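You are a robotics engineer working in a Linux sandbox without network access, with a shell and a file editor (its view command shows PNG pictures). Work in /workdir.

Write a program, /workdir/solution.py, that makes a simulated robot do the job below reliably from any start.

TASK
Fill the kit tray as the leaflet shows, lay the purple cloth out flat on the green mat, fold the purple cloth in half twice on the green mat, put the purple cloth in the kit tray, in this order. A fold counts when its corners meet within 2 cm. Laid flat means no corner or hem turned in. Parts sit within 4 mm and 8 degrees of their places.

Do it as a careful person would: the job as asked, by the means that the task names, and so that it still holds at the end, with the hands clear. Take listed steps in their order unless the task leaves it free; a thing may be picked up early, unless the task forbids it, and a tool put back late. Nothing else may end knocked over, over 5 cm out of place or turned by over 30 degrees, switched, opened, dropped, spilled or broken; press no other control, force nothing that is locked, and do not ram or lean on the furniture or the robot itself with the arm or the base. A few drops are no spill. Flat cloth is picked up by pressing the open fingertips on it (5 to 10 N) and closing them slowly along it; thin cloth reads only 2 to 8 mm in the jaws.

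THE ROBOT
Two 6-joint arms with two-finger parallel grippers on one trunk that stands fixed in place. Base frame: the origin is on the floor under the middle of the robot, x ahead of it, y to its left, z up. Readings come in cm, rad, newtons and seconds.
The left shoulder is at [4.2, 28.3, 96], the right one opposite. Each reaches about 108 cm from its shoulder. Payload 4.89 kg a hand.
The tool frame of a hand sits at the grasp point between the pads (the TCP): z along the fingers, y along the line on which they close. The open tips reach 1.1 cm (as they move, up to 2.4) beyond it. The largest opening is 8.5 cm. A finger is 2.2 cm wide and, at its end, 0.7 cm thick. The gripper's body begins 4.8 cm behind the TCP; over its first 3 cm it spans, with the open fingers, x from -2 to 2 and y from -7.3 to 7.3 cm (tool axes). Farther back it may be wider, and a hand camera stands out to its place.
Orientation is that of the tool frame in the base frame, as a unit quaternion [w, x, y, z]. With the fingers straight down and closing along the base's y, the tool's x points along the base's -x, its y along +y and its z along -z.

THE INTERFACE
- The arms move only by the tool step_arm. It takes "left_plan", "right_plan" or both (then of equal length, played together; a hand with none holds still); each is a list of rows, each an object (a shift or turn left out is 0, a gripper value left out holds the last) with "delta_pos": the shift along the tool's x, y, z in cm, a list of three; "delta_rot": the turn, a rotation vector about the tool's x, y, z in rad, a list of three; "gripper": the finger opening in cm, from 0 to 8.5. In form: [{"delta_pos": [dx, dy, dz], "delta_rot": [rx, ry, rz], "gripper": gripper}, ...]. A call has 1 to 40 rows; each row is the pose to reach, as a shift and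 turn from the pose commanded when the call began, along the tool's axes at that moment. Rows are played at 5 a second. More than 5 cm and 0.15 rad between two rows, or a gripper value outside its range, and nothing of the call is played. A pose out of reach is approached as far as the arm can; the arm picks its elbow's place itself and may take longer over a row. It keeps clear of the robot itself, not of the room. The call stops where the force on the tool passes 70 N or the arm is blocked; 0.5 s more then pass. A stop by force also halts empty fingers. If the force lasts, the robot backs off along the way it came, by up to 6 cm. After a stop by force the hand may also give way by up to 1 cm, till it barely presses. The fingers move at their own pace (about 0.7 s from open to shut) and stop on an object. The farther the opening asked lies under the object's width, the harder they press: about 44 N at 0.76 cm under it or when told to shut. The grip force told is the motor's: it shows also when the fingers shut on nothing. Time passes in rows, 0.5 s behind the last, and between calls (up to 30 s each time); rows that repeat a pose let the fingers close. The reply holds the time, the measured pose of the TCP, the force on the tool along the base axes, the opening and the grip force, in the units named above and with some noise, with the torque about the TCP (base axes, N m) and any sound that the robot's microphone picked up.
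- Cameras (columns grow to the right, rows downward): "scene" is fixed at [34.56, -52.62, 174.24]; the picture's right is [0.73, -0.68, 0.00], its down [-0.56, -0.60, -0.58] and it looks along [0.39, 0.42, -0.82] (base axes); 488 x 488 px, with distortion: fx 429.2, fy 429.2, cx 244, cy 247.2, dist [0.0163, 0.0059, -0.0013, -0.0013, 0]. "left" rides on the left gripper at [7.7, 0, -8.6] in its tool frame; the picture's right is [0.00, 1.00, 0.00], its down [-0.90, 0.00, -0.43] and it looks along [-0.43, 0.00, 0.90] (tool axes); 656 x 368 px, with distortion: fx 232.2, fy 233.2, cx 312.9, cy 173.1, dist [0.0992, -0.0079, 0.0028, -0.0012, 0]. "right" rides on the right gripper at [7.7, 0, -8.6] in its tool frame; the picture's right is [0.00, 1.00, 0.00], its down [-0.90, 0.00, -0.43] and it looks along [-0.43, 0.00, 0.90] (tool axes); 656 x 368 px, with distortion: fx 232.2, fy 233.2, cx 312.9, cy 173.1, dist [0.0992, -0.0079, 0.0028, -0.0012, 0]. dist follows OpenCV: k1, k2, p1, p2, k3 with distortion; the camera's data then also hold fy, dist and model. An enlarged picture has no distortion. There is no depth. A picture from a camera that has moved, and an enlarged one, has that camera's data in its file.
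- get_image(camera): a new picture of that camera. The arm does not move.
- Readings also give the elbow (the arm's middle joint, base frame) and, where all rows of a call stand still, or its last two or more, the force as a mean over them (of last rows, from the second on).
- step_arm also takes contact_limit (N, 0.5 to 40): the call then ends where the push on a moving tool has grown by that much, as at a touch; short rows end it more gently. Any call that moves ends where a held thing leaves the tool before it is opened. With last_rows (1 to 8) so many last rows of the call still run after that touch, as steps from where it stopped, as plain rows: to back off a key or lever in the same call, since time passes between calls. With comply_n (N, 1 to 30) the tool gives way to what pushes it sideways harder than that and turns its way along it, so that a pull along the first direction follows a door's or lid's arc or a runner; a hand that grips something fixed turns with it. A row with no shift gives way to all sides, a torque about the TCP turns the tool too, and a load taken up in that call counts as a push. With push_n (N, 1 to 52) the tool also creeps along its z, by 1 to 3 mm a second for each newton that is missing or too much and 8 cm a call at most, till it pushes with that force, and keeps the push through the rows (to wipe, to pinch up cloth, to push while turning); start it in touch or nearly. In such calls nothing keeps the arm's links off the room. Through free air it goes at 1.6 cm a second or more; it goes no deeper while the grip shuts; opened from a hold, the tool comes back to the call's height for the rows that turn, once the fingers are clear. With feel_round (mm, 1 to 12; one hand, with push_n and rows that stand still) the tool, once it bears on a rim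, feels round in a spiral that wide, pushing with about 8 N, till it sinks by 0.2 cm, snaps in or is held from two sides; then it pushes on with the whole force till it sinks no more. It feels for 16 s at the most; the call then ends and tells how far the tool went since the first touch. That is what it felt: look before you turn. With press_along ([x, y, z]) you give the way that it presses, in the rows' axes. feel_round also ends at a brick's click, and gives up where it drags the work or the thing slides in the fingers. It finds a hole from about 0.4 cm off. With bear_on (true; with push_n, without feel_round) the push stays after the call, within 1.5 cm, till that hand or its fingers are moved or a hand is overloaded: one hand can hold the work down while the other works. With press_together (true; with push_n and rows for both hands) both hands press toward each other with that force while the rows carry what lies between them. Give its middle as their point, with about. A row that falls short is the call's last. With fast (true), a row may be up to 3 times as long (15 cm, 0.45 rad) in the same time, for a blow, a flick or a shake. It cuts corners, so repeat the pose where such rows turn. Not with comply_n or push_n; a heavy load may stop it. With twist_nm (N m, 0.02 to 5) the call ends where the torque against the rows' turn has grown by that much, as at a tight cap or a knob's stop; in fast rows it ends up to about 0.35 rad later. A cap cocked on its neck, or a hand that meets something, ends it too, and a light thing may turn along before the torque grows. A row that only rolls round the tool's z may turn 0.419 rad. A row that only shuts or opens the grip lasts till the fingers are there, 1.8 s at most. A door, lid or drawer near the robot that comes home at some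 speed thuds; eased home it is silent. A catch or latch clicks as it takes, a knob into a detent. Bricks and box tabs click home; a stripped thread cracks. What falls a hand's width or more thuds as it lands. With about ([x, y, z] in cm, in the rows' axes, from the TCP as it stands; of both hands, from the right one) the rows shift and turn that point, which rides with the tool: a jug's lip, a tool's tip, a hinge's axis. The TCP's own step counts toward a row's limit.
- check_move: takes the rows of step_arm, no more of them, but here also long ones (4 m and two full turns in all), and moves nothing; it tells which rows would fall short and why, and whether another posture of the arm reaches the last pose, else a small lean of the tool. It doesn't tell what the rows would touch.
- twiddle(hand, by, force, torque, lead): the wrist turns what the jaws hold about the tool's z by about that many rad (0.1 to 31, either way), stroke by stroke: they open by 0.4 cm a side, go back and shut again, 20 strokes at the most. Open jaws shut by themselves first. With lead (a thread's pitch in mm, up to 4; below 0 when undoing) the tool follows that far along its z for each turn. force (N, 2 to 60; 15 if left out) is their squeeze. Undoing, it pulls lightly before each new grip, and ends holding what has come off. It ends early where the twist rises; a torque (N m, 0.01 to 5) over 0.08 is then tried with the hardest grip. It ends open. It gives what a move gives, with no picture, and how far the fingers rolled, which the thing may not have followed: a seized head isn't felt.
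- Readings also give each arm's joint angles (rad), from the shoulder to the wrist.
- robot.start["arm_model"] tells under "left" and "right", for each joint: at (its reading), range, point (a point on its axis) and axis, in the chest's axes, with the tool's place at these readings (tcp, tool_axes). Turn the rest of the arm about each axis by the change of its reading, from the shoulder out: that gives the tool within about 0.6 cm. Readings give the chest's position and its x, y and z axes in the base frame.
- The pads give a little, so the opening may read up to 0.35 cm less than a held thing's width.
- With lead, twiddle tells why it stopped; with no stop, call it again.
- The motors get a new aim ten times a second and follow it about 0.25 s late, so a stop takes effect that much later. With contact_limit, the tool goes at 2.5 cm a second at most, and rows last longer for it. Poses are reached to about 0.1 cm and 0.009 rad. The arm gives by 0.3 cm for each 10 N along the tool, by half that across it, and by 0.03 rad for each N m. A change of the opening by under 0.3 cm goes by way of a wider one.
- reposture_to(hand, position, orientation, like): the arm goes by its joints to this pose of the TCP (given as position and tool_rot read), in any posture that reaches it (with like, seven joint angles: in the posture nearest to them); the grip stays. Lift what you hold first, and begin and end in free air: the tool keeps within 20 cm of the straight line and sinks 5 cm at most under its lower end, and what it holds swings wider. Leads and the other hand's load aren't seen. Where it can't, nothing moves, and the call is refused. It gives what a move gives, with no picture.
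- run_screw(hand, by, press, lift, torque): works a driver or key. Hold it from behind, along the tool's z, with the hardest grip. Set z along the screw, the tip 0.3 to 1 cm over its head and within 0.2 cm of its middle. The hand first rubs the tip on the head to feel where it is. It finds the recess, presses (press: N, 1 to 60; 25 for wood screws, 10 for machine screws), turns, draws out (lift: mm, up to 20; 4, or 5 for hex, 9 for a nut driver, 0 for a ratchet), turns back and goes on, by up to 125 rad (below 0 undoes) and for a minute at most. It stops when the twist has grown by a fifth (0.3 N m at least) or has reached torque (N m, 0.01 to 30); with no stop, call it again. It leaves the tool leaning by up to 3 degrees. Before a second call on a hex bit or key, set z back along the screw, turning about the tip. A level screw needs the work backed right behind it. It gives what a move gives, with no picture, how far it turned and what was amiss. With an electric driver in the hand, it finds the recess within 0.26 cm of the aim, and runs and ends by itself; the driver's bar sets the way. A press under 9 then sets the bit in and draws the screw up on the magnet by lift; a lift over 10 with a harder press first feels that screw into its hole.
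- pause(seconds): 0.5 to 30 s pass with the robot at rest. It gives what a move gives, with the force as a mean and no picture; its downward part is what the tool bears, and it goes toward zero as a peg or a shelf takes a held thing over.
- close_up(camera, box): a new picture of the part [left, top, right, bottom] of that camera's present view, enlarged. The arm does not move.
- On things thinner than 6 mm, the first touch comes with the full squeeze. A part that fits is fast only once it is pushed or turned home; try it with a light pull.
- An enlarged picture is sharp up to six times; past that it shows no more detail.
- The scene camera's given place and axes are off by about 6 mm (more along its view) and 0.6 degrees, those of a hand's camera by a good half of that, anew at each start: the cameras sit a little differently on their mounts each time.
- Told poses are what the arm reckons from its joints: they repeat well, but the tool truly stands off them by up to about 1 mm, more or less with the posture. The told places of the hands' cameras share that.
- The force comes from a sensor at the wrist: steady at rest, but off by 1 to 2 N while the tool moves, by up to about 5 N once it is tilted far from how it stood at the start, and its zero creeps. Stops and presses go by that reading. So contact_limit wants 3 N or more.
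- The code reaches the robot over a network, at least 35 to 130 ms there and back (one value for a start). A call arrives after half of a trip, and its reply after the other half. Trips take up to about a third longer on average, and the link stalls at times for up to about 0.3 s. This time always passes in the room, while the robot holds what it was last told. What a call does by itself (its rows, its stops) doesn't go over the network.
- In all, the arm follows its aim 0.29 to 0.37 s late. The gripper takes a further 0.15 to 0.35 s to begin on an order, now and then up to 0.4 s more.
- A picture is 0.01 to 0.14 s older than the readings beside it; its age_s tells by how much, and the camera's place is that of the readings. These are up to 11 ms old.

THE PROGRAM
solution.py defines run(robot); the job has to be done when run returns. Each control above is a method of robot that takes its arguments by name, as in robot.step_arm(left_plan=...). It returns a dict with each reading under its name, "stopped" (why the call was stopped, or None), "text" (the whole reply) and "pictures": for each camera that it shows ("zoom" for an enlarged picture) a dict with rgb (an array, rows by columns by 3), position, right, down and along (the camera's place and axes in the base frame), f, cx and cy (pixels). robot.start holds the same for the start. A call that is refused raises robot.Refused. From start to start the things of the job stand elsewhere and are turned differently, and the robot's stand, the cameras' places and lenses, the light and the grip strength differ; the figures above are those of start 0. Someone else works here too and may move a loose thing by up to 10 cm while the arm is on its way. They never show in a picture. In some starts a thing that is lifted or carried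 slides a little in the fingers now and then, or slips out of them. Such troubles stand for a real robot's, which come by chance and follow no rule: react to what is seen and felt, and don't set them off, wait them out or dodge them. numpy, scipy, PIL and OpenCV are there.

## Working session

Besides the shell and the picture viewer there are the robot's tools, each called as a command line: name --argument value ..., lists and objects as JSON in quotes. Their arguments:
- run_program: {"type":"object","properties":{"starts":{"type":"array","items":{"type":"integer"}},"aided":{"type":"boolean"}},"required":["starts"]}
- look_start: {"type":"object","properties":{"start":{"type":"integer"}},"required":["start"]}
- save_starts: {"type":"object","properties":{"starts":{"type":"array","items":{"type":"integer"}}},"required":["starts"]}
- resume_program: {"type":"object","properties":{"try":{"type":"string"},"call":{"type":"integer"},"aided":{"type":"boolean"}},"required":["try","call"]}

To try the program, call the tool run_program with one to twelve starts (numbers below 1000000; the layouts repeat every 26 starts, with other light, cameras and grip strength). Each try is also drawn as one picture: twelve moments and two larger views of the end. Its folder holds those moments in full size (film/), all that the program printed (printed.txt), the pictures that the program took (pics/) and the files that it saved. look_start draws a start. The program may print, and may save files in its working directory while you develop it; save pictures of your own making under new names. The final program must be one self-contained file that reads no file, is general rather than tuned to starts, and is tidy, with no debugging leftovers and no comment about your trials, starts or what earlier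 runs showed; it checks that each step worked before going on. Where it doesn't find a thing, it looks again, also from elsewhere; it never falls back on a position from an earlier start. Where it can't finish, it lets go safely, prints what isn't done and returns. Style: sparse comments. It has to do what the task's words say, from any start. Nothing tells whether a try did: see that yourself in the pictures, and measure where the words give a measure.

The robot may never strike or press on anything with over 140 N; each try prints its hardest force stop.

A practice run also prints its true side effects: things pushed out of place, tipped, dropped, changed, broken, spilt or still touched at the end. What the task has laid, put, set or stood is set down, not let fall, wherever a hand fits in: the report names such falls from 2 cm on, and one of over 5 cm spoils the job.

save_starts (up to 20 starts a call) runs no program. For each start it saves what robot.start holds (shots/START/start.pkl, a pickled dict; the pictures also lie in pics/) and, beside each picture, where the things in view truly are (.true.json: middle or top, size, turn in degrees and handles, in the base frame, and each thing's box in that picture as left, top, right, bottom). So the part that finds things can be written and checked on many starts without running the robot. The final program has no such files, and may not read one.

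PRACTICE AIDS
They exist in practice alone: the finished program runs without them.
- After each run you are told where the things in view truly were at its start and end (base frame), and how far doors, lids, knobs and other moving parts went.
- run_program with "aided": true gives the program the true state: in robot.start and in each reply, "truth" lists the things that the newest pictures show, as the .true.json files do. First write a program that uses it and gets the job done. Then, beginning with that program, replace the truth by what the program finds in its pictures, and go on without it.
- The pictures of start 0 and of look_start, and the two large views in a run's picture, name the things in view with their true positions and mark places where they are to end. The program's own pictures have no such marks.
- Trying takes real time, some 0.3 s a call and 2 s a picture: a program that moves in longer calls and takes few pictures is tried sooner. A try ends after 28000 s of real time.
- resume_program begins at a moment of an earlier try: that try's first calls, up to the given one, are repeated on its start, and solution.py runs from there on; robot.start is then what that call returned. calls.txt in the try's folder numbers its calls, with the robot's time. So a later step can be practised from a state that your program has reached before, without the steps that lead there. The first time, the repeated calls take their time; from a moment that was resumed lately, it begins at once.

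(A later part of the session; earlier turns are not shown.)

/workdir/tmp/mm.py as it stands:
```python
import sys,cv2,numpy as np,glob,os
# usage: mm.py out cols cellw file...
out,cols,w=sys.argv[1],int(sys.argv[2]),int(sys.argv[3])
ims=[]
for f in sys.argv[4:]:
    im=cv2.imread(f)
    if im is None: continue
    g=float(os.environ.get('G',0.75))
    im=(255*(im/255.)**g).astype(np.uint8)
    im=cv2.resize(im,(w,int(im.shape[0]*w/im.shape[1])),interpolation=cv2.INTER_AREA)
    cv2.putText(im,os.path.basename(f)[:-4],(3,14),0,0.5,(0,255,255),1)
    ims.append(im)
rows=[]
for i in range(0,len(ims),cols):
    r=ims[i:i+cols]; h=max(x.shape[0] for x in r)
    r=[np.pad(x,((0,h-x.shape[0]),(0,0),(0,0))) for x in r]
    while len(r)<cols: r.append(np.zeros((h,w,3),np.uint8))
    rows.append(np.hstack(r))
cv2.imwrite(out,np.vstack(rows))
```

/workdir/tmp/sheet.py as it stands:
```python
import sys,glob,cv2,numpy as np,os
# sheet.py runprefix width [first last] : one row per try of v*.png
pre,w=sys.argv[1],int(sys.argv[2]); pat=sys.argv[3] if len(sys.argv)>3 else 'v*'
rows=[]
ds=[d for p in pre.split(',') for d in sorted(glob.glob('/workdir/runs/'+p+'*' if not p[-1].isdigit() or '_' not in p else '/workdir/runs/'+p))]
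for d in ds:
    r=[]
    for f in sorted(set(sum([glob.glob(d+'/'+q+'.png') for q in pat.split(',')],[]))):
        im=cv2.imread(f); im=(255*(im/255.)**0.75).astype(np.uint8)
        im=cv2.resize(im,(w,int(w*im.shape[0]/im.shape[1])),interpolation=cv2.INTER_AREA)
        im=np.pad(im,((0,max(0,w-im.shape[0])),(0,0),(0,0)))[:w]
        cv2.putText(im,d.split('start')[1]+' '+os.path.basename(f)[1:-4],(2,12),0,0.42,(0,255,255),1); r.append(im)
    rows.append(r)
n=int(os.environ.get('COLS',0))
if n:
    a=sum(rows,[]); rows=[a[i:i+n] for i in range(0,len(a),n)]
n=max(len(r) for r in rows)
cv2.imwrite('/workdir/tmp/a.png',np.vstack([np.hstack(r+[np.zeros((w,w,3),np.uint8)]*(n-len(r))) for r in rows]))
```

run_program --starts '[0,10,24,7,12,17,19,25]' --aided true

```text
start 0: the program ran to its end; ended at 296 s after 141 calls; force stops 0; side effects: none; picture: runs/027_start0/film.png
truly, at the start (base frame, cm): kit tray middle [83.1, -19.6, 75.7], turned -91.0 degrees; foam block middle [73.5, -35.4, 76.1], turned 2.0 degrees; blue spray bottle middle [75.7, -44.5, 78.8], turned -178.0 degrees; green refill bottle middle [88.0, -56.2, 78.1], turned -105.0 degrees; yellow swab tube middle [83.8, -49.5, 77.6], turned -94.0 degrees; red lens brush middle [93.0, -35.1, 77.9], turned -154.0 degrees; purple cloth middle [89.0, 36.3, 76.1], its own corners [[81.7, 40.1, 74.2], [86.6, 35.3, 74.1], [83.1, 32.3, 75.7], [95.0, 47.4, 74.1]], 24% lying open; green mat top [81.5, 11.5, 74.2], turned -90.0 degrees; kit tray top [80.1, -19.5, 74.3], turned -91.0 degrees
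truly, at the end (base frame, cm): kit tray middle [83.1, -19.6, 75.7], turned -91.0 degrees; foam block middle [73.5, -35.4, 76.1], turned 2.0 degrees; blue spray bottle middle [75.7, -44.5, 78.8], turned -178.0 degrees; green refill bottle middle [88.0, -56.2, 78.1], turned -105.0 degrees; yellow swab tube middle [83.8, -49.5, 77.6], turned -94.0 degrees; red lens brush middle [93.0, -35.1, 77.9], turned -154.0 degrees; purple cloth middle [83.4, 11.4, 74.6], its own corners [[97.2, 25.4, 74.3], [96.7, 2.6, 76.0], [69.6, 4.6, 74.3], [68.0, 23.4, 74.4]], 77% lying open; green mat top [81.5, 11.5, 74.2], turned -90.0 degrees; kit tray top [80.1, -19.5, 74.3], turned -91.0 degrees
not flat 295.3

start 10: the program ran to its end; ended at 89 s after 47 calls; force stops 0; side effects: none; picture: runs/027_start10/film.png
truly, at the start (base frame, cm): kit tray middle [80.8, -15.5, 75.8], turned -90.0 degrees; foam block middle [94.9, -37.6, 76.1], turned -14.0 degrees; blue spray bottle middle [65.8, -41.1, 78.8], turned 95.0 degrees; green refill bottle middle [84.2, -49.4, 78.1], turned 51.0 degrees; yellow swab tube middle [75.4, -43.2, 77.6], turned 45.0 degrees; red lens brush middle [97.1, -49.8, 77.9], turned -92.0 degrees; purple cloth middle [82.0, 40.8, 75.8], its own corners [[75.2, 48.7, 74.1], [77.3, 40.8, 74.2], [76.8, 35.0, 75.6], [93.9, 48.7, 74.1]], 31% lying open; green mat top [81.5, 11.5, 74.2], turned -90.0 degrees; kit tray top [77.8, -15.5, 74.4], turned -90.0 degrees
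truly, at the end (base frame, cm): kit tray middle [80.8, -15.5, 75.8], turned -90.0 degrees; foam block middle [94.9, -37.6, 76.1], turned -14.0 degrees; blue spray bottle middle [65.8, -41.1, 78.8], turned 95.0 degrees; green refill bottle middle [84.2, -49.4, 78.1], turned 51.0 degrees; yellow swab tube middle [75.4, -43.2, 77.6], turned 45.0 degrees; red lens brush middle [97.1, -49.8, 77.9], turned -92.0 degrees; purple cloth middle [80.5, 13.5, 74.3], its own corners [[66.0, 28.6, 74.3], [65.7, -0.4, 75.4], [95.3, -1.3, 74.3], [95.7, 27.7, 74.3]], 99% lying open; green mat top [81.5, 11.5, 74.2], turned -90.0 degrees; kit tray top [77.8, -15.5, 74.4], turned -90.0 degrees
flat 89.2

start 24: the program ran to its end; ended at 307 s after 140 calls; force stops 0; side effects: none; picture: runs/027_start24/film.png
truly, at the start (base frame, cm): kit tray middle [84.5, -14.5, 75.7], turned -90.0 degrees; foam block middle [93.0, -30.8, 76.1], turned 175.0 degrees; blue spray bottle middle [88.7, -38.5, 78.8], turned -26.0 degrees; green refill bottle middle [70.3, -30.9, 78.1], turned -7.0 degrees; yellow swab tube middle [84.6, -49.3, 77.6], turned 95.0 degrees; red lens brush middle [100.6, -43.7, 77.9], turned 56.0 degrees; purple cloth middle [83.6, 47.4, 76.2], its own corners [[74.9, 52.6, 75.6], [81.7, 45.3, 74.3], [79.3, 42.7, 76.0], [86.1, 58.2, 74.1]], 24% lying open; green mat top [86.5, 16.5, 74.2], turned -90.0 degrees; kit tray top [81.5, -14.5, 74.3], turned -90.0 degrees
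truly, at the end (base frame, cm): kit tray middle [84.5, -14.5, 75.7], turned -90.0 degrees; foam block middle [93.0, -30.8, 76.1], turned 175.0 degrees; blue spray bottle middle [88.7, -38.5, 78.8], turned -26.0 degrees; green refill bottle middle [70.3, -30.9, 78.1], turned -7.0 degrees; yellow swab tube middle [84.6, -49.3, 77.6], turned 95.0 degrees; red lens brush middle [100.6, -43.7, 77.9], turned 56.0 degrees; purple cloth middle [72.3, 18.0, 72.4], its own corners [[65.9, 3.4, 63.7], [66.3, 32.4, 65.0], [85.5, 32.4, 74.8], [85.0, 4.2, 74.3]], 66% lying open; green mat top [86.5, 16.5, 74.2], turned -90.0 degrees; kit tray top [81.5, -14.5, 74.3], turned -90.0 degrees
not flat 306.5

start 7: the program ran to its end; ended at 280 s after 133 calls; force stops 0; side effects: none; picture: runs/027_start7/film.png
truly, at the start (base frame, cm): kit tray middle [84.6, -15.1, 75.8], turned 99.0 degrees; foam block middle [85.0, -50.7, 76.1], turned -173.0 degrees; blue spray bottle middle [85.1, -41.9, 78.8], turned -165.0 degrees; green refill bottle middle [99.0, -45.8, 78.1], turned -97.0 degrees; yellow swab tube middle [68.6, -37.4, 77.6], turned 116.0 degrees; red lens brush middle [74.1, -33.8, 77.9], turned 97.0 degrees; purple cloth middle [89.3, 40.3, 76.0], its own corners [[79.8, 43.7, 75.5], [86.9, 40.0, 74.1], [91.4, 32.9, 76.5], [90.5, 51.9, 74.1]], 31% lying open; green mat top [81.5, 11.5, 74.2], turned -90.0 degrees; kit tray top [87.5, -14.6, 74.5], turned 99.0 degrees
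truly, at the end (base frame, cm): kit tray middle [84.6, -15.1, 75.8], turned 99.0 degrees; foam block middle [85.0, -50.7, 76.1], turned -173.0 degrees; blue spray bottle middle [85.1, -41.9, 78.8], turned -165.0 degrees; green refill bottle middle [99.0, -45.8, 78.1], turned -97.0 degrees; yellow swab tube middle [68.6, -37.4, 77.6], turned 116.0 degrees; red lens brush middle [74.1, -33.8, 77.9], turned 97.0 degrees; purple cloth middle [80.8, 14.2, 74.4], its own corners [[95.3, -0.8, 74.9], [65.7, -0.1, 74.3], [66.5, 29.3, 74.3], [95.8, 28.4, 74.3]], 98% lying open; green mat top [81.5, 11.5, 74.2], turned -90.0 degrees; kit tray top [87.5, -14.6, 74.5], turned 99.0 degrees
not flat 280.3

start 12: the program ran to its end; ended at 239 s after 110 calls; force stops 0; side effects: none; picture: runs/027_start12/film.png
truly, at the start (base frame, cm): kit tray middle [91.4, -17.0, 75.8], turned 76.0 degrees; foam block middle [69.8, -36.9, 76.1], turned 95.0 degrees; blue spray bottle middle [78.1, -42.4, 78.8], turned -17.0 degrees; green refill bottle middle [87.5, -39.6, 78.1], turned -91.0 degrees; yellow swab tube middle [98.0, -40.0, 77.6], turned -172.0 degrees; red lens brush middle [85.5, -49.3, 77.9], turned -161.0 degrees; purple cloth middle [83.5, 44.8, 76.0], its own corners [[74.2, 46.1, 74.2], [80.3, 42.5, 74.4], [81.2, 38.2, 74.1], [85.2, 56.1, 74.1]], 26% lying open; green mat top [86.5, 11.5, 74.2], turned -90.0 degrees; kit tray top [94.3, -17.7, 74.4], turned 76.0 degrees
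truly, at the end (base frame, cm): kit tray middle [91.4, -17.0, 75.8], turned 76.0 degrees; foam block middle [69.8, -36.9, 76.1], turned 95.0 degrees; blue spray bottle middle [78.1, -42.4, 78.8], turned -17.0 degrees; green refill bottle middle [87.5, -39.6, 78.1], turned -91.0 degrees; yellow swab tube middle [98.0, -40.0, 77.6], turned -172.0 degrees; red lens brush middle [85.5, -49.3, 77.9], turned -161.0 degrees; purple cloth middle [85.1, 13.5, 74.4], its own corners [[70.0, -1.1, 74.3], [99.7, -1.0, 75.1], [100.4, 27.5, 74.9], [71.0, 28.6, 74.3]], 100% lying open; green mat top [86.5, 11.5, 74.2], turned -90.0 degrees; kit tray top [94.3, -17.7, 74.4], turned 76.0 degrees
flat 238.4

start 17: the program ran to its end; ended at 277 s after 138 calls; force stops 0; side effects: none; picture: runs/027_start17/film.png
truly, at the start (base frame, cm): kit tray middle [84.8, -20.5, 75.8], turned 75.0 degrees; foam block middle [78.4, -42.1, 76.1], turned -1.0 degrees; blue spray bottle middle [72.3, -48.8, 78.8], turned -160.0 degrees; green refill bottle middle [97.6, -41.0, 78.1], turned -128.0 degrees; yellow swab tube middle [79.0, -48.8, 77.6], turned 29.0 degrees; red lens brush middle [91.7, -46.5, 77.9], turned 93.0 degrees; purple cloth middle [79.1, 31.5, 76.2], its own corners [[73.7, 39.2, 74.7], [77.3, 31.7, 74.1], [73.3, 28.5, 74.4], [86.5, 38.4, 74.1]], 26% lying open; green mat top [81.5, 6.5, 74.2], turned -90.0 degrees; kit tray top [87.7, -21.3, 74.5], turned 75.0 degrees
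truly, at the end (base frame, cm): kit tray middle [84.8, -20.6, 75.8], turned 75.0 degrees; foam block middle [78.4, -42.1, 76.1], turned -1.0 degrees; blue spray bottle middle [72.3, -48.8, 78.8], turned -160.0 degrees; green refill bottle middle [97.6, -41.0, 78.1], turned -128.0 degrees; yellow swab tube middle [79.0, -48.8, 77.6], turned 29.0 degrees; red lens brush middle [91.7, -46.5, 77.9], turned 93.0 degrees; purple cloth middle [68.1, 7.6, 73.1], its own corners [[59.9, -7.7, 66.9], [76.5, -5.6, 74.3], [80.8, 22.6, 75.1], [61.9, 20.5, 65.7]], 67% lying open; green mat top [81.5, 6.5, 74.2], turned -90.0 degrees; kit tray top [87.7, -21.3, 74.5], turned 75.0 degrees
not flat 276.9

start 19: the program ran to its end; ended at 276 s after 139 calls; force stops 0; side effects: none; picture: runs/027_start19/film.png
truly, at the start (base frame, cm): kit tray middle [83.8, -26.2, 75.8], turned 173.0 degrees; foam block middle [82.5, -46.0, 76.1], turned 2.0 degrees; blue spray bottle middle [83.3, -61.0, 78.8], turned -163.0 degrees; green refill bottle middle [71.5, -63.8, 78.1], turned -101.0 degrees; yellow swab tube middle [107.9, -46.4, 77.6], turned -122.0 degrees; red lens brush middle [90.2, -55.1, 77.9], turned -16.0 degrees; purple cloth middle [82.7, 23.5, 76.3], its own corners [[73.6, 25.2, 74.1], [80.8, 22.2, 74.1], [79.5, 18.0, 75.6], [83.7, 34.6, 74.1]], 21% lying open; green mat top [81.5, 1.5, 74.2], turned -90.0 degrees; kit tray top [84.1, -23.3, 74.5], turned 173.0 degrees
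truly, at the end (base frame, cm): kit tray middle [91.0, -26.5, 75.8], turned 129.0 degrees; foam block middle [82.4, -46.4, 76.1], turned 0.0 degrees; blue spray bottle middle [83.3, -61.0, 78.8], turned -163.0 degrees; green refill bottle middle [71.5, -63.8, 78.1], turned -101.0 degrees; yellow swab tube middle [107.9, -46.4, 77.6], turned -122.0 degrees; red lens brush middle [90.2, -55.1, 77.9], turned -16.0 degrees; purple cloth middle [80.2, 3.2, 74.4], its own corners [[65.6, -11.4, 74.9], [94.1, -10.0, 75.2], [95.3, 17.8, 74.7], [65.8, 18.1, 74.3]], 98% lying open; green mat top [81.5, 1.5, 74.2], turned -90.0 degrees; kit tray top [93.4, -24.6, 74.5], turned 129.0 degrees
not flat 275.4

start 25: the program ran to its end; ended at 370 s after 175 calls; force stops 1, the hardest at 70 N; side effects: kit cloth on the floor; picture: runs/027_start25/film.png
truly, at the start (base frame, cm): kit tray middle [85.3, -16.8, 75.8], turned 177.0 degrees; foam block middle [88.1, -37.2, 76.1], turned 0.0 degrees; blue spray bottle middle [74.0, -44.1, 78.8], turned 128.0 degrees; green refill bottle middle [91.7, -45.4, 78.1], turned -66.0 degrees; yellow swab tube middle [73.8, -34.8, 77.6], turned 16.0 degrees; red lens brush middle [79.2, -50.5, 77.9], turned -142.0 degrees; purple cloth middle [94.0, 36.6, 75.7], its own corners [[85.3, 42.3, 74.3], [92.8, 37.0, 74.1], [95.7, 22.5, 75.4], [101.7, 47.6, 74.1]], 34% lying open; green mat top [86.5, 11.5, 74.2], turned -90.0 degrees; kit tray top [85.5, -13.8, 74.5], turned 177.0 degrees
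truly, at the end (base frame, cm): kit tray middle [85.2, -15.8, 75.8], turned 177.0 degrees; foam block middle [88.8, -34.8, 76.1], turned -15.0 degrees; blue spray bottle middle [74.0, -44.1, 78.8], turned 128.0 degrees; green refill bottle middle [91.7, -45.6, 78.1], turned -70.0 degrees; yellow swab tube middle [73.8, -34.8, 77.6], turned 16.0 degrees; red lens brush middle [79.2, -50.5, 77.9], turned -142.0 degrees; purple cloth middle [59.9, -2.2, 0.7], its own corners [[39.8, -0.4, 0.1], [58.3, -13.2, 0.5], [76.1, 7.3, 0.1], [59.2, -13.9, 0.1]], 44% lying open; green mat top [86.5, 11.5, 74.2], turned -90.0 degrees; kit tray top [85.4, -12.8, 74.5], turned 177.0 degrees
not flat 370.1
```

```bash
cd /workdir; python3 tmp/sheet.py 027 215
```

```text
(no output)
```

View /workdir/tmp/a.png

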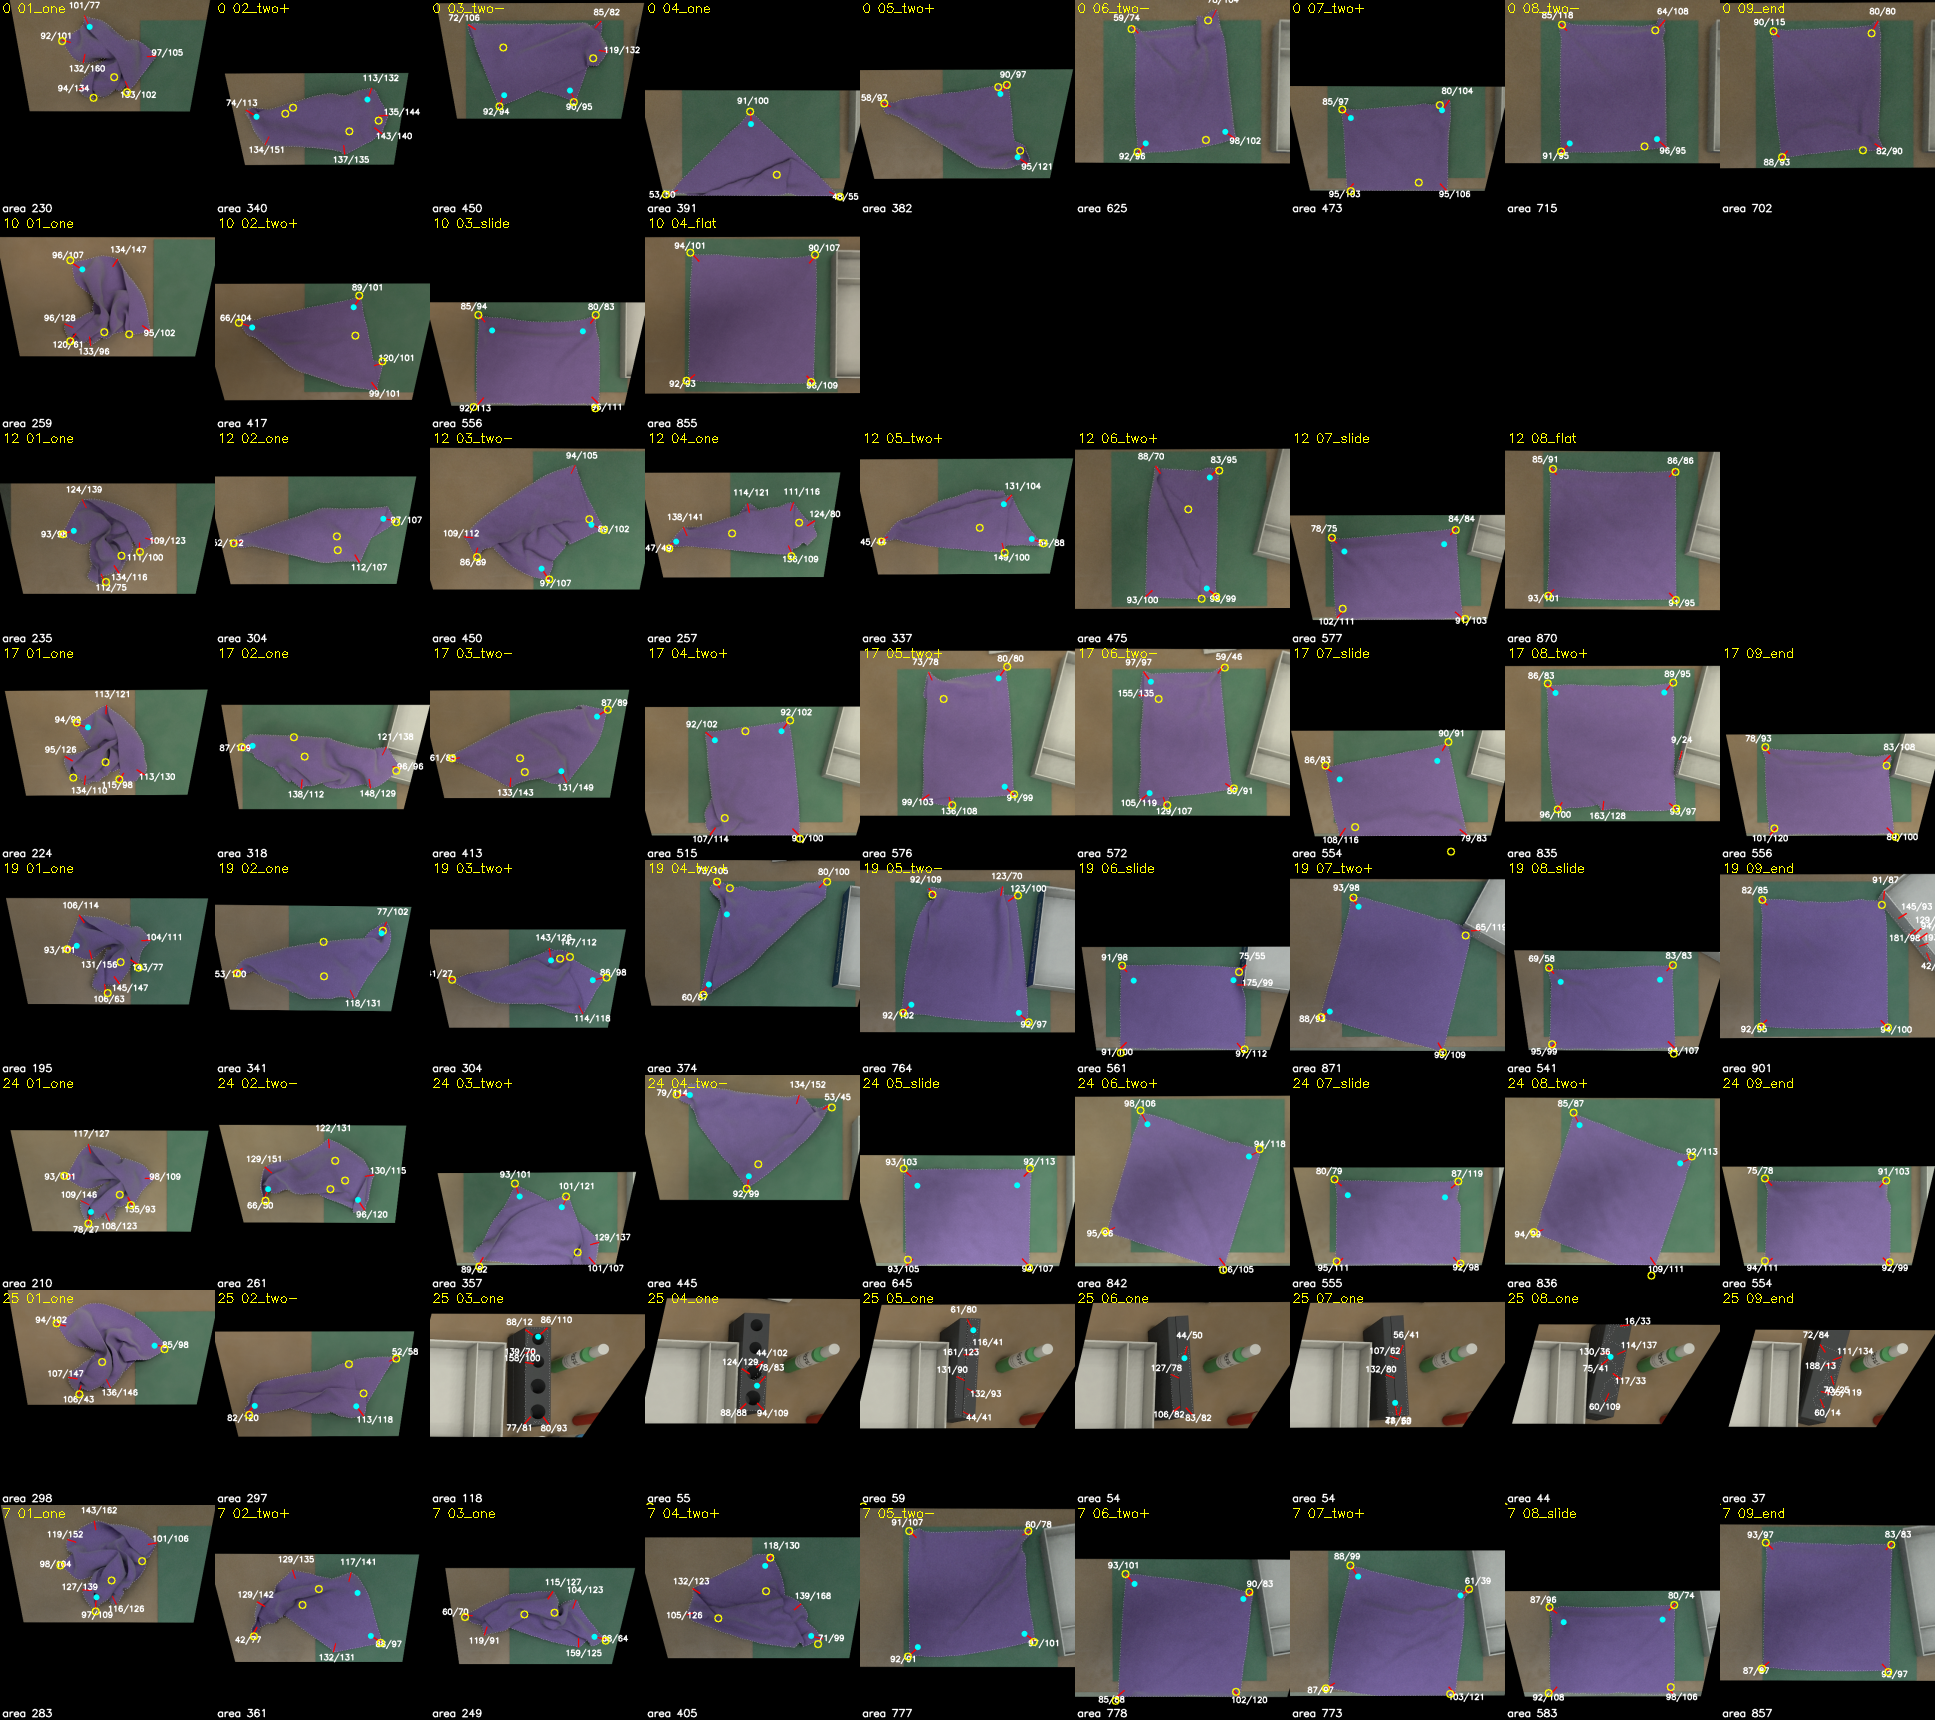

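```bash
cd /workdir; head -24 runs/027_start25/log.txt | cut -c1-260; echo; grep -v '^   pair' runs/027_start24/log.txt | tail -16 | cut -c1-230; echo; tail -32 runs/027_start0/log.txt | cut -c1-200
```

```text
[    4|    3] look [[85.3, 42.3, 74.3], [92.8, 37.0, 74.1], [95.7, 22.5, 75.4], [101.7, 47.6, 74.1]] 0.34 79.8 area 298 off 4.25 
[   33|   16] pinched [[55.0, 10.0]]  | l p[96.9, 25.2, 78.6] F[0.7, 0.1, -0.2] o0.23 g32.5
[   74|   32] look [[93.6, 9.7, 74.6], [85.5, 17.3, 76.7], [80.5, 43.9, 75.8], [92.2, 20.7, 75.3]] 0.34 78.4 area 297 off 1.08 
   pair 1.58 [0.51 0.64] [81. 45.] [80. 17.] 0.75
   pair 1.34 [0.64 0.58] [80. 17.] [94.  9.] None
   pair 0.7 [0.64 0.  ] [80. 17.] [92. 11.] None
   pair 0.67 [0.   0.64] [82. 34.] [80. 17.] None
   pair 0.63 [0.   0.58] [83. 17.] [94.  9.] None
[  119|   49] pinched [[-45.0, 0.0], [39.0, 17.0]]  | l p[82.6, 42.5, 78.4] F[-0.1, -0.4, -0.1] o0.31 g20.3 | r p[82.7, 19.2, 78.8] F[0.5, -0.4, 0.2] o0.36 g33.0
[  136|   53] carry | STOP row 4 (left hand): touch | l p[76.5, 25.4, 108.5] F[0.0, -3.0, 0.3] o0.31 g20.7 | r p[76.5, 1.8, 108.5] F[-0.4, 2.0, 0.2] o0.36 g32.9
[  136|   53] taut 23.0 [[76.0, -7.6, 90.5], [77.3, 1.4, 105.2], [75.7, 27.7, 106.5], [80.7, 4.2, 100.9]] | STOP row 4 (left hand): touch
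trailing [ 0.   8.8 23.7]
[  171|   60] laid -1 True  | l p[64.3, 25.1, 79.0] F[0.4, -0.1, 0.3] o0.31 g20.4 | r p[64.3, 1.9, 79.0] F[0.1, 0.1, 0.1] o0.36 g32.6
[  190|   69] look [[39.8, -0.4, 0.1], [58.3, -13.2, 0.5], [76.1, 7.3, 0.1], [59.2, -13.9, 0.1]] 0.44 3.6 area 118 off 1.41 
   pair 2.23 [0.55 1.  ] [ 78. -45.] [101. -44.] None
   pair 1.71 [0.93 0.54] [100. -39.] [ 78. -39.] None
   pair 1.19 [0. 1.] [ 81. -45.] [101. -44.] None
   pair 0.7 [0.55 0.  ] [ 78. -45.] [ 98. -44.] None
   pair 0.61 [0.   0.54] [ 91. -39.] [ 78. -39.] None
   pair 0.58 [0.   0.54] [ 93. -39.] [ 78. -39.] None
[  210|   87] pinched [[-47.0, 9.0]]  | r p[99.0, -42.8, 78.3] F[-0.7, 0.4, -0.1] o0.0 g26.0
[  220|   97] pinched [[-47.0, 9.0]]  | r p[98.7, -42.3, 78.3] F[-0.2, 0.6, -0.2] o0.0 g26.4
[  233|  109] pinched [[-47.0, 9.0]]  | r p[98.0, -41.7, 78.3] F[-0.6, 0.8, -0.1] o0.0 g26.7
[  244|  119] look [[39.8, -0.4, 0.1], [58.3, -13.2, 0.5], [76.1, 7.3, 0.1], [59.2, -13.9, 0.1]] 0.44 3.6 area 56 off 2.49 

[  580|  172] laid -1 False  | l p[62.6, 29.6, 79.1] F[0.3, -2.3, -0.2] o0.23 g37.9 | r p[62.5, 7.4, 79.1] F[-0.9, 2.5, 0.7] o0.23 g37.4
[  598|  182] look [[64.7, 4.9, 66.6], [66.6, 33.1, 67.0], [87.7, 34.1, 74.3], [87.7, 4.7, 74.3]] 0.76 74.9 area 646 off 0.29 
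[  628|  194] slid  | l p[97.2, 30.2, 76.8] F[-2.5, 0.3, 6.0] o2.52 g0.2 | r p[96.3, 6.4, 77.8] F[-2.3, -1.7, 0.4] o2.52 g0.1
[  642|  203] look [[64.2, 12.7, 74.9], [73.2, 40.1, 74.1], [101.2, 31.9, 74.3], [92.3, 4.2, 74.3]] 0.98 75.2 area 842 off 0.91 
[  713|  226] pinched [[29.0, 7.0], [-17.0, 25.0]]  | l p[98.5, 30.6, 78.5] F[-1.1, -3.0, -0.9] o0.23 g26.5 | r p[90.8, 6.7, 78.6] F[0.0, 3.1, 0.8] o0.52 g4.6
[  732|  231] carry | STOP row 3 (left hand): touch | l p[76.6, 30.9, 108.5] F[0.2, -2.3, 0.3] o0.23 g26.8 | r p[76.9, 6.1, 108.6] F[-0.9, 1.8, 0.9] o0.2 g38.5
[  732|  231] taut 24.2 [[76.2, 3.7, 82.1], [74.1, 32.0, 82.2], [78.6, 32.9, 106.9], [78.0, 5.0, 104.8]] | STOP row 3 (left hand): touch
[  750|  236] laid 1 True  | l p[83.0, 30.7, 79.6] F[-0.2, -1.5, -0.3] o0.23 g26.7 | r p[83.1, 6.2, 79.6] F[-1.4, 0.8, 0.6] o0.2 g38.1
[  767|  246] look [[65.7, 3.8, 63.7], [66.2, 32.6, 64.5], [85.3, 33.1, 74.9], [84.8, 4.3, 74.3]] 0.67 75.3 area 556 off 0.53 
[  798|  260] slid  | l p[97.2, 29.9, 76.8] F[-2.6, 0.1, 6.4] o2.55 g0.7 | r p[96.1, 6.6, 77.8] F[-2.3, -1.4, 0.7] o2.52 g0.0
[  810|  268] look [[62.9, 13.2, 73.2], [72.9, 40.5, 74.1], [100.8, 31.3, 74.8], [90.6, 3.8, 74.3]] 0.98 74.9 area 836 off 2.09 
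[  855|  286] pinched [[26.0, 7.0], [-19.0, 21.0]]  | l p[98.2, 30.0, 78.4] F[-1.4, -2.6, -0.8] o0.23 g23.9 | r p[89.3, 6.4, 78.6] F[-0.4, 2.7, 0.0] o0.23 g29.0
[  874|  291] carry | STOP row 4 (left hand): touch | l p[76.5, 31.3, 108.7] F[-0.4, -2.8, 0.3] o0.23 g24.0 | r p[76.8, 5.7, 108.7] F[-1.8, 2.4, -0.3] o0.23 g28.7
[  874|  291] taut 24.9 [[76.6, 1.6, 82.5], [78.4, 29.8, 81.3], [77.9, 32.8, 106.5], [78.4, 5.9, 105.5]] | STOP row 4 (left hand): touch
[  891|  296] laid 1 True  | l p[83.1, 31.1, 79.6] F[-0.3, -1.1, -0.1] o0.23 g24.0 | r p[83.2, 5.9, 79.5] F[-1.2, 0.9, 0.3] o0.23 g29.0
[  907|  306] look [[65.9, 3.4, 63.7], [66.3, 32.4, 65.0], [85.5, 32.4, 74.8], [85.0, 4.2, 74.3]] 0.66 75.4 area 554 off 0.63 

[  538|  177] taut 13.7 [[73.6, 22.1, 106.0], [71.9, 6.1, 107.4], [74.9, 2.7, 80.1], [68.1, 23.7, 82.8]] | STOP row 3 (left hand): touch
[  572|  183] laid 1 False  | l p[95.4, 20.5, 79.6] F[0.0, -0.2, -0.6] o0.28 g29.7 | r p[95.1, 6.0, 79.9] F[-0.3, 1.1, -2.3] o0.28 g43.6
[  590|  193] look [[97.8, 23.1, 74.3], [99.8, 5.3, 76.3], [71.9, 5.8, 74.3], [69.2, 21.7, 74.4]] 0.68 77.2 area 625 off 1.25 
   pair 2.59 [0.82 0.55] [72. -1.] [102.   3.] 1.51
   pair 2.53 [1.   0.82] [69. 22.] [72. -1.] 0.42
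   pair 2.35 [0.25 1.  ] [98. 23.] [69. 22.] None
   pair 1.44 [0. 1.] [94. 22.] [69. 22.] None
   pair 1.27 [0.82 0.  ] [72. -1.] [99.  3.] None
   pair 1.08 [1. 0.] [69. 22.] [71.  3.] None
[  629|  206] pinched [[-42.0, 0.0], [57.0, 0.0]]  | l p[71.1, 19.7, 78.5] F[0.0, -0.8, -1.1] o0.07 g39.2 | r p[73.9, 1.3, 78.5] F[0.0, 0.4, -1.3] o0.28 g43.8
[  664|  215] pinched [[-42.0, 0.0]]  | l p[71.5, 19.2, 78.5] F[1.0, -3.2, -0.9] o0.21 g31.8
[  682|  219] carry | STOP row 3 (left hand): touch | l p[71.5, 22.6, 108.6] F[0.5, -2.8, 0.0] o0.21 g32.2 | r p[71.6, 4.7, 108.6] F[0.2, 2.2, -1.6] o0.28 g43.6
[  682|  219] taut 17.1 [[68.7, 22.3, 81.2], [76.3, 4.4, 82.5], [69.0, 7.5, 104.4], [69.2, 24.0, 105.3]] | STOP row 3 (left hand): touch
trailing [ 0.  28.6 30.1]
[  720|  227] laid -1 False  | l p[55.0, 22.0, 79.1] F[0.4, -0.1, -0.3] o0.21 g31.5 | r p[55.1, 5.0, 79.0] F[1.1, -0.1, -0.5] o0.28 g43.9
[  738|  236] look [[79.1, 26.2, 74.3], [80.1, 3.5, 76.2], [62.1, 8.4, 66.2], [60.1, 24.2, 63.1]] 0.55 76.5 area 474 off 0.64 
   pair 3.31 [1. 1.] [81.  1.] [79. 26.] 0.03
   pair 1.31 [1. 0.] [81.  1.] [79. 22.] None
   pair 1.19 [0. 1.] [80.  6.] [79. 26.] None
[  784|  251] pinched [[49.0, 0.0], [-36.0, 0.0]]  | l p[77.2, 24.1, 78.4] F[0.7, -1.7, -0.8] o0.21 g44.1 | r p[78.8, 2.9, 78.4] F[0.5, 1.3, -1.1] o0.32 g43.5
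[  803|  255] carry | STOP row 3 (left hand): touch | l p[71.4, 24.4, 108.5] F[0.1, -3.3, -0.6] o0.21 g43.6 | r p[71.6, 2.7, 108.7] F[-0.2, 2.8, -1.1] o0.32 g43.0
[  803|  255] taut 20.9 [[72.7, 25.6, 105.8], [71.2, 3.1, 107.4], [72.6, 5.6, 83.0], [69.4, 26.0, 82.1]] | STOP row 3 (left hand): touch
[  832|  261] laid 1 False  | l p[95.2, 24.0, 79.7] F[-0.4, -1.7, -0.4] o0.21 g43.9 | r p[95.2, 2.3, 79.6] F[0.5, 2.2, -2.1] o0.32 g44.1
[  846|  271] look [[98.7, 24.6, 74.3], [97.5, 2.9, 76.2], [70.4, 5.4, 74.3], [69.3, 24.8, 74.4]] 0.79 76.5 area 716 off 1.55 
   pair 3.24 [0.53 1.  ] [99. 25.] [69. 25.] 2.68
   pair 3.21 [1. 1.] [69. 25.] [70.  0.] 0.32
   pair 2.72 [1.   0.34] [70.  0.] [100.   1.] None
   pair 1.58 [0. 1.] [96. 25.] [69. 25.] None
   pair 1.49 [1. 0.] [70.  0.] [97.  1.] None
   pair 1.39 [0. 1.] [69. 22.] [70.  0.] None
[  893|  286] pinched [[-43.0, 0.0], [48.0, 0.0]] | STOP row 2 (left hand): the held thing left the tool | l p[71.2, 22.8, 78.1] F[1.2, -0.5, -0.9] o0.0 g35.1 | r p[72.1, 2.4, 78.0] F[0.1, -0.1, -0.8]
[  906|  295] look [[97.2, 25.4, 74.3], [96.7, 2.6, 76.0], [69.6, 4.6, 74.3], [68.0, 23.4, 74.4]] 0.77 76.6 area 702 off 1.14 
```

```bash
cd /workdir; grep -h -E 'pinched|barred|carry|set down' runs/027*/log.txt | python3 -c "
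import sys,re
n=0;bad=0
for l in sys.stdin:
    o=[float(x) for x in re.findall(r' o(-?[0-9.]+)',l)]
    if 'pinched' in l:
        n+=len(o); bad+=sum(x<0.08 for x in o)
    else: print(l[:250].rstrip())
print(n,bad)"; grep -h -E 'taut' runs/027*/log.txt | awk '{printf "%s ",$(NF-12)}'; echo; grep -h trailing runs/027*/log.txt | tr '\n' ' '
```

```text
[  154|   62] carry | STOP row 5 (right hand): touch | l p[71.6, 27.5, 108.5] F[0.1, -3.5, -1.1] o0.28 g29.7 | r p[71.4, -0.6, 108.5] F[0.6, 2.9, -0.3] o0.37 g4.9
[  301|  106] carry | STOP row 26 (left hand): touch | l p[71.6, 32.4, 108.5] F[0.7, -2.9, -1.1] o0.28 g43.3 | r p[71.6, -5.4, 108.6] F[0.2, 3.1, -0.4] o0.23 g43.9
[  538|  177] carry | STOP row 3 (left hand): touch | l p[71.3, 20.8, 108.5] F[0.2, -3.1, -0.5] o0.28 g29.7 | r p[71.5, 6.3, 108.5] F[0.5, 3.2, -0.4] o0.28 g43.8
[  682|  219] carry | STOP row 3 (left hand): touch | l p[71.5, 22.6, 108.6] F[0.5, -2.8, 0.0] o0.21 g32.2 | r p[71.6, 4.7, 108.6] F[0.2, 2.2, -1.6] o0.28 g43.6
[  803|  255] carry | STOP row 3 (left hand): touch | l p[71.4, 24.4, 108.5] F[0.1, -3.3, -0.6] o0.21 g43.6 | r p[71.6, 2.7, 108.7] F[-0.2, 2.8, -1.1] o0.32 g43.0
[  140|   56] carry | STOP row 3 (left hand): touch | l p[71.5, 25.5, 108.6] F[-0.3, -3.4, -0.6] o0.29 g10.2 | r p[71.2, 1.6, 108.6] F[0.0, 3.1, 1.1] o0.24 g33.5
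[   63|   28] set down []  | l p[83.5, 40.5, 78.1] F[-0.2, 0.0, -0.2] o0.08 g32.9 | r p[56.0, -38.1, 104.0] F[-0.5, 0.0, -0.1] o8.52 g0.0
[  209|   84] carry | STOP row 14 (right hand): the held thing left the tool | l p[76.6, 20.9, 108.0] F[0.5, -0.1, -0.2] o0.24 g21.3 | r p[77.2, 6.7, 108.1] F[-0.8, 0.7, -0.4] o0.0 g12.1
[  209|   84] set down ['left'] | STOP row 14 (right hand): the held thing left the tool | l p[76.6, 20.9, 108.0] F[0.5, -0.1, -0.2] o0.24 g21.3 | r p[77.2, 6.7, 108.1] F[-0.8, 0.7, -0.4] o0.0 g12.1
[  457|  156] carry | STOP row 4 (left hand): touch | l p[76.5, 18.8, 108.5] F[0.0, -0.6, 0.3] o0.24 g20.5 | r p[76.6, 8.0, 108.6] F[-1.5, 0.7, -0.3] o0.28 g1.1
[  620|  205] carry | STOP row 4 (left hand): touch | l p[76.3, 26.6, 108.5] F[0.3, -3.5, 0.1] o0.32 g6.7 | r p[76.6, 0.2, 108.6] F[-1.3, 2.9, -0.1] o0.16 g32.8
[   58|   24] carry | STOP row 34 (left hand): the held thing left the tool | l p[78.5, 23.5, 86.5] F[0.1, 0.5, 0.5] o0.0 g28.1 | r p[56.0, -37.9, 104.0] F[-0.1, 0.8, -0.3] o8.52 g0.1
[   58|   24] set down [] | STOP row 34 (left hand): the held thing left the tool | l p[78.5, 23.5, 86.5] F[0.1, 0.5, 0.5] o0.0 g28.1 | r p[56.0, -37.9, 104.0] F[-0.1, 0.8, -0.3] o8.52 g0.1
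[  199|   81] carry | STOP row 3 (left hand): touch | l p[71.5, 15.8, 108.7] F[-0.2, -3.6, 0.0] o0.24 g22.2 | r p[71.4, 1.1, 108.6] F[0.6, 4.3, 0.2] o0.2 g35.3
[  322|  118] carry | STOP row 3 (left hand): touch | l p[71.5, 16.4, 108.5] F[0.6, -1.8, 0.3] o0.84 g29.5 | r p[71.5, 0.6, 108.5] F[0.3, 2.6, 0.1] o0.2 g21.2
[  499|  185] carry | STOP row 4 (left hand): touch | l p[71.5, 21.8, 108.6] F[0.3, -2.2, -0.2] o0.24 g34.4 | r p[71.4, -4.7, 108.6] F[0.6, 2.3, 0.1] o0.2 g34.6
[  720|  263] carry | STOP row 4 (right hand): touch | l p[71.4, 21.4, 108.5] F[0.2, -1.4, 0.5] o0.28 g6.1 | r p[71.6, -4.6, 108.6] F[0.7, 2.0, 0.9] o0.2 g34.7
[  210|   83] carry | STOP row 13 (left hand): touch | l p[71.4, 13.9, 108.5] F[0.3, -2.6, 0.0] o0.34 g21.7 | r p[71.5, -6.6, 108.4] F[-1.3, 1.4, 1.3] o0.19 g29.9
[  349|  125] carry | STOP row 3 (left hand): touch | l p[71.5, 12.2, 108.6] F[-0.3, -2.9, 0.0] o0.15 g33.2 | r p[71.6, -5.0, 108.7] F[-0.7, 1.9, 0.3] o0.8 g19.4
[  501|  177] carry | STOP row 3 (right hand): touch | l p[71.4, 15.8, 108.5] F[-0.6, -2.3, 0.3] o0.23 g32.1 | r p[71.5, -8.7, 108.6] F[0.5, 1.8, 1.1] o0.23 g23.6
[  690|  243] carry | STOP row 4 (left hand): touch | l p[71.6, 16.4, 108.6] F[-0.5, -2.7, -0.1] o0.23 g22.4 | r p[71.4, -9.5, 108.5] F[-0.8, 1.7, 0.5] o0.19 g25.8
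[  231|   71] carry | STOP row 5 (left hand): touch | l p[76.6, 29.5, 108.6] F[0.5, -2.5, 0.2] o0.49 g38.0 | r p[76.8, 7.8, 108.7] F[-1.2, 2.3, 0.6] o0.52 g6.9
[  401|  117] carry | STOP row 30 (left hand): touch | l p[76.6, 36.4, 108.6] F[-0.3, -3.0, 0.2] o0.17 g38.4 | r p[76.9, 0.5, 108.8] F[-1.0, 2.1, -0.6] o0.17 g38.1
[  543|  164] carry | STOP row 3 (left hand): touch | l p[76.5, 29.9, 108.6] F[0.1, -2.9, -0.1] o0.23 g38.1 | r p[76.8, 7.3, 108.7] F[-0.7, 3.2, 0.3] o0.23 g37.9
[  732|  231] carry | STOP row 3 (left hand): touch | l p[76.6, 30.9, 108.5] F[0.2, -2.3, 0.3] o0.23 g26.8 | r p[76.9, 6.1, 108.6] F[-0.9, 1.8, 0.9] o0.2 g38.5
[  874|  291] carry | STOP row 4 (left hand): touch | l p[76.5, 31.3, 108.7] F[-0.4, -2.8, 0.3] o0.23 g24.0 | r p[76.8, 5.7, 108.7] F[-1.8, 2.4, -0.3] o0.23 g28.7
[  136|   53] carry | STOP row 4 (left hand): touch | l p[76.5, 25.4, 108.5] F[0.0, -3.0, 0.3] o0.31 g20.7 | r p[76.5, 1.8, 108.5] F[-0.4, 2.0, 0.2] o0.36 g32.9
[  425|  275] barred | STOP row 2 (right hand): the force on the tool passed its limit at 70 N (the readings are from after the stop) | l p[56.1, 42.1, 104.0] F[0.1, -0.6, 0.8] o8.53 g0.1 | r p[83.4, -39.5, 79.3] F[-0.5, -1.1, 0.7] o4.76 g0.1
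[  147|   53] carry | STOP right hand short: row 8 (row 8: the arm would meet the other arm; short by 0.3 cm and 0.017 rad) | l p[80.6, 19.4, 90.5] F[-3.5, -2.0, -1.3] o0.28 g18.3 | r p[73.3, 14.0, 90.2] F[4.0, 2.3, -0.2] o0.24 g16.3
[  147|   53] set down ['left', 'right'] | STOP right hand short: row 8 (row 8: the arm would meet the other arm; short by 0.3 cm and 0.017 rad) | l p[80.6, 19.4, 90.5] F[-3.5, -2.0, -1.3] o0.28 g18.3 | r p[73.3, 14.0, 90.2] F[4.0, 2.3, -0.2] o0.24 g
[  331|  116] carry | STOP row 6 (left hand): touch | l p[71.5, 24.7, 108.6] F[-0.1, -2.4, -0.8] o0.24 g23.3 | r p[71.5, 2.2, 108.4] F[0.1, 2.2, -0.3] o0.24 g22.8
[  454|  159] carry | STOP row 3 (left hand): touch | l p[71.5, 25.7, 108.5] F[-0.5, -2.5, -0.6] o0.2 g23.0 | r p[71.6, 1.2, 108.7] F[0.0, 1.9, -0.2] o0.16 g23.0
[  706|  246] carry | STOP row 4 (left hand): touch | l p[71.5, 25.8, 108.6] F[-0.2, -2.9, -1.1] o0.24 g23.2 | r p[71.3, 1.2, 108.4] F[0.3, 2.7, -0.3] o0.32 g14.3
93 20
[68.2, [70.6, [74.9, [69.0, [72.6, [72.4, [79.4, [77.5, [71.0, [73.9, [73.5, [73.0, [74.7, [74.1, [69.6, [73.2, [73.3, [76.8, [75.4, [78.6, [77.9, [75.7, [68.9, [69.7, [70.6, 
trailing [ 0.  21.5  8.8] trailing [ 0.  28.6 30.1] trailing [ 0.  22.3 21.9] trailing [ 0.  15.7 17.2] trailing [ 0.  22.2 29.2] trailing [ 0.  13.5 20.3] trailing [ 0.  22.2 25.5] trailing [ 0.   8.8 23.7] trailing [ 0.  20.9 22. ] 
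```

```bash
cd /workdir; ls runs/027_start25/pics | head -30; sed -n 18,32p runs/027_start25/calls.txt | cut -c1-150; python3 tmp/mm.py tmp/a.png 3 600 $(ls runs/027_start25/pics/*.png | sed -n 8,10p) $(ls runs/027_start25/film/*.png | sed -n 2,4p)
```

```text
000_left.json
000_left.png
000_right.json
000_right.png
000_scene.json
000_scene.png
003_left.json
003_left.png
004_zoom.json
004_zoom.png
020_left.json
020_left.png
021_zoom.json
021_zoom.png
038_left.json
038_left.png
039_right.json
039_right.png
047_left.json
047_left.png
048_zoom.json
048_zoom.png
081_left.json
081_left.png
082_zoom.json
082_zoom.png
117_left.json
117_left.png
118_zoom.json
118_zoom.png
18 36.4 s step_arm
19 37.6 s step_arm
20 38.9 s step_arm
21 40.3 s step_arm
22 41.6 s step_arm
23 43.0 s step_arm
24 47.8 s step_arm
25 48.9 s step_arm
26 52.0 s step_arm
27 53.3 s step_arm
28 58.9 s step_arm
29 58.9 s get_image
30 59.0 s get_image
31 60.2 s step_arm
32 61.9 s step_arm
```

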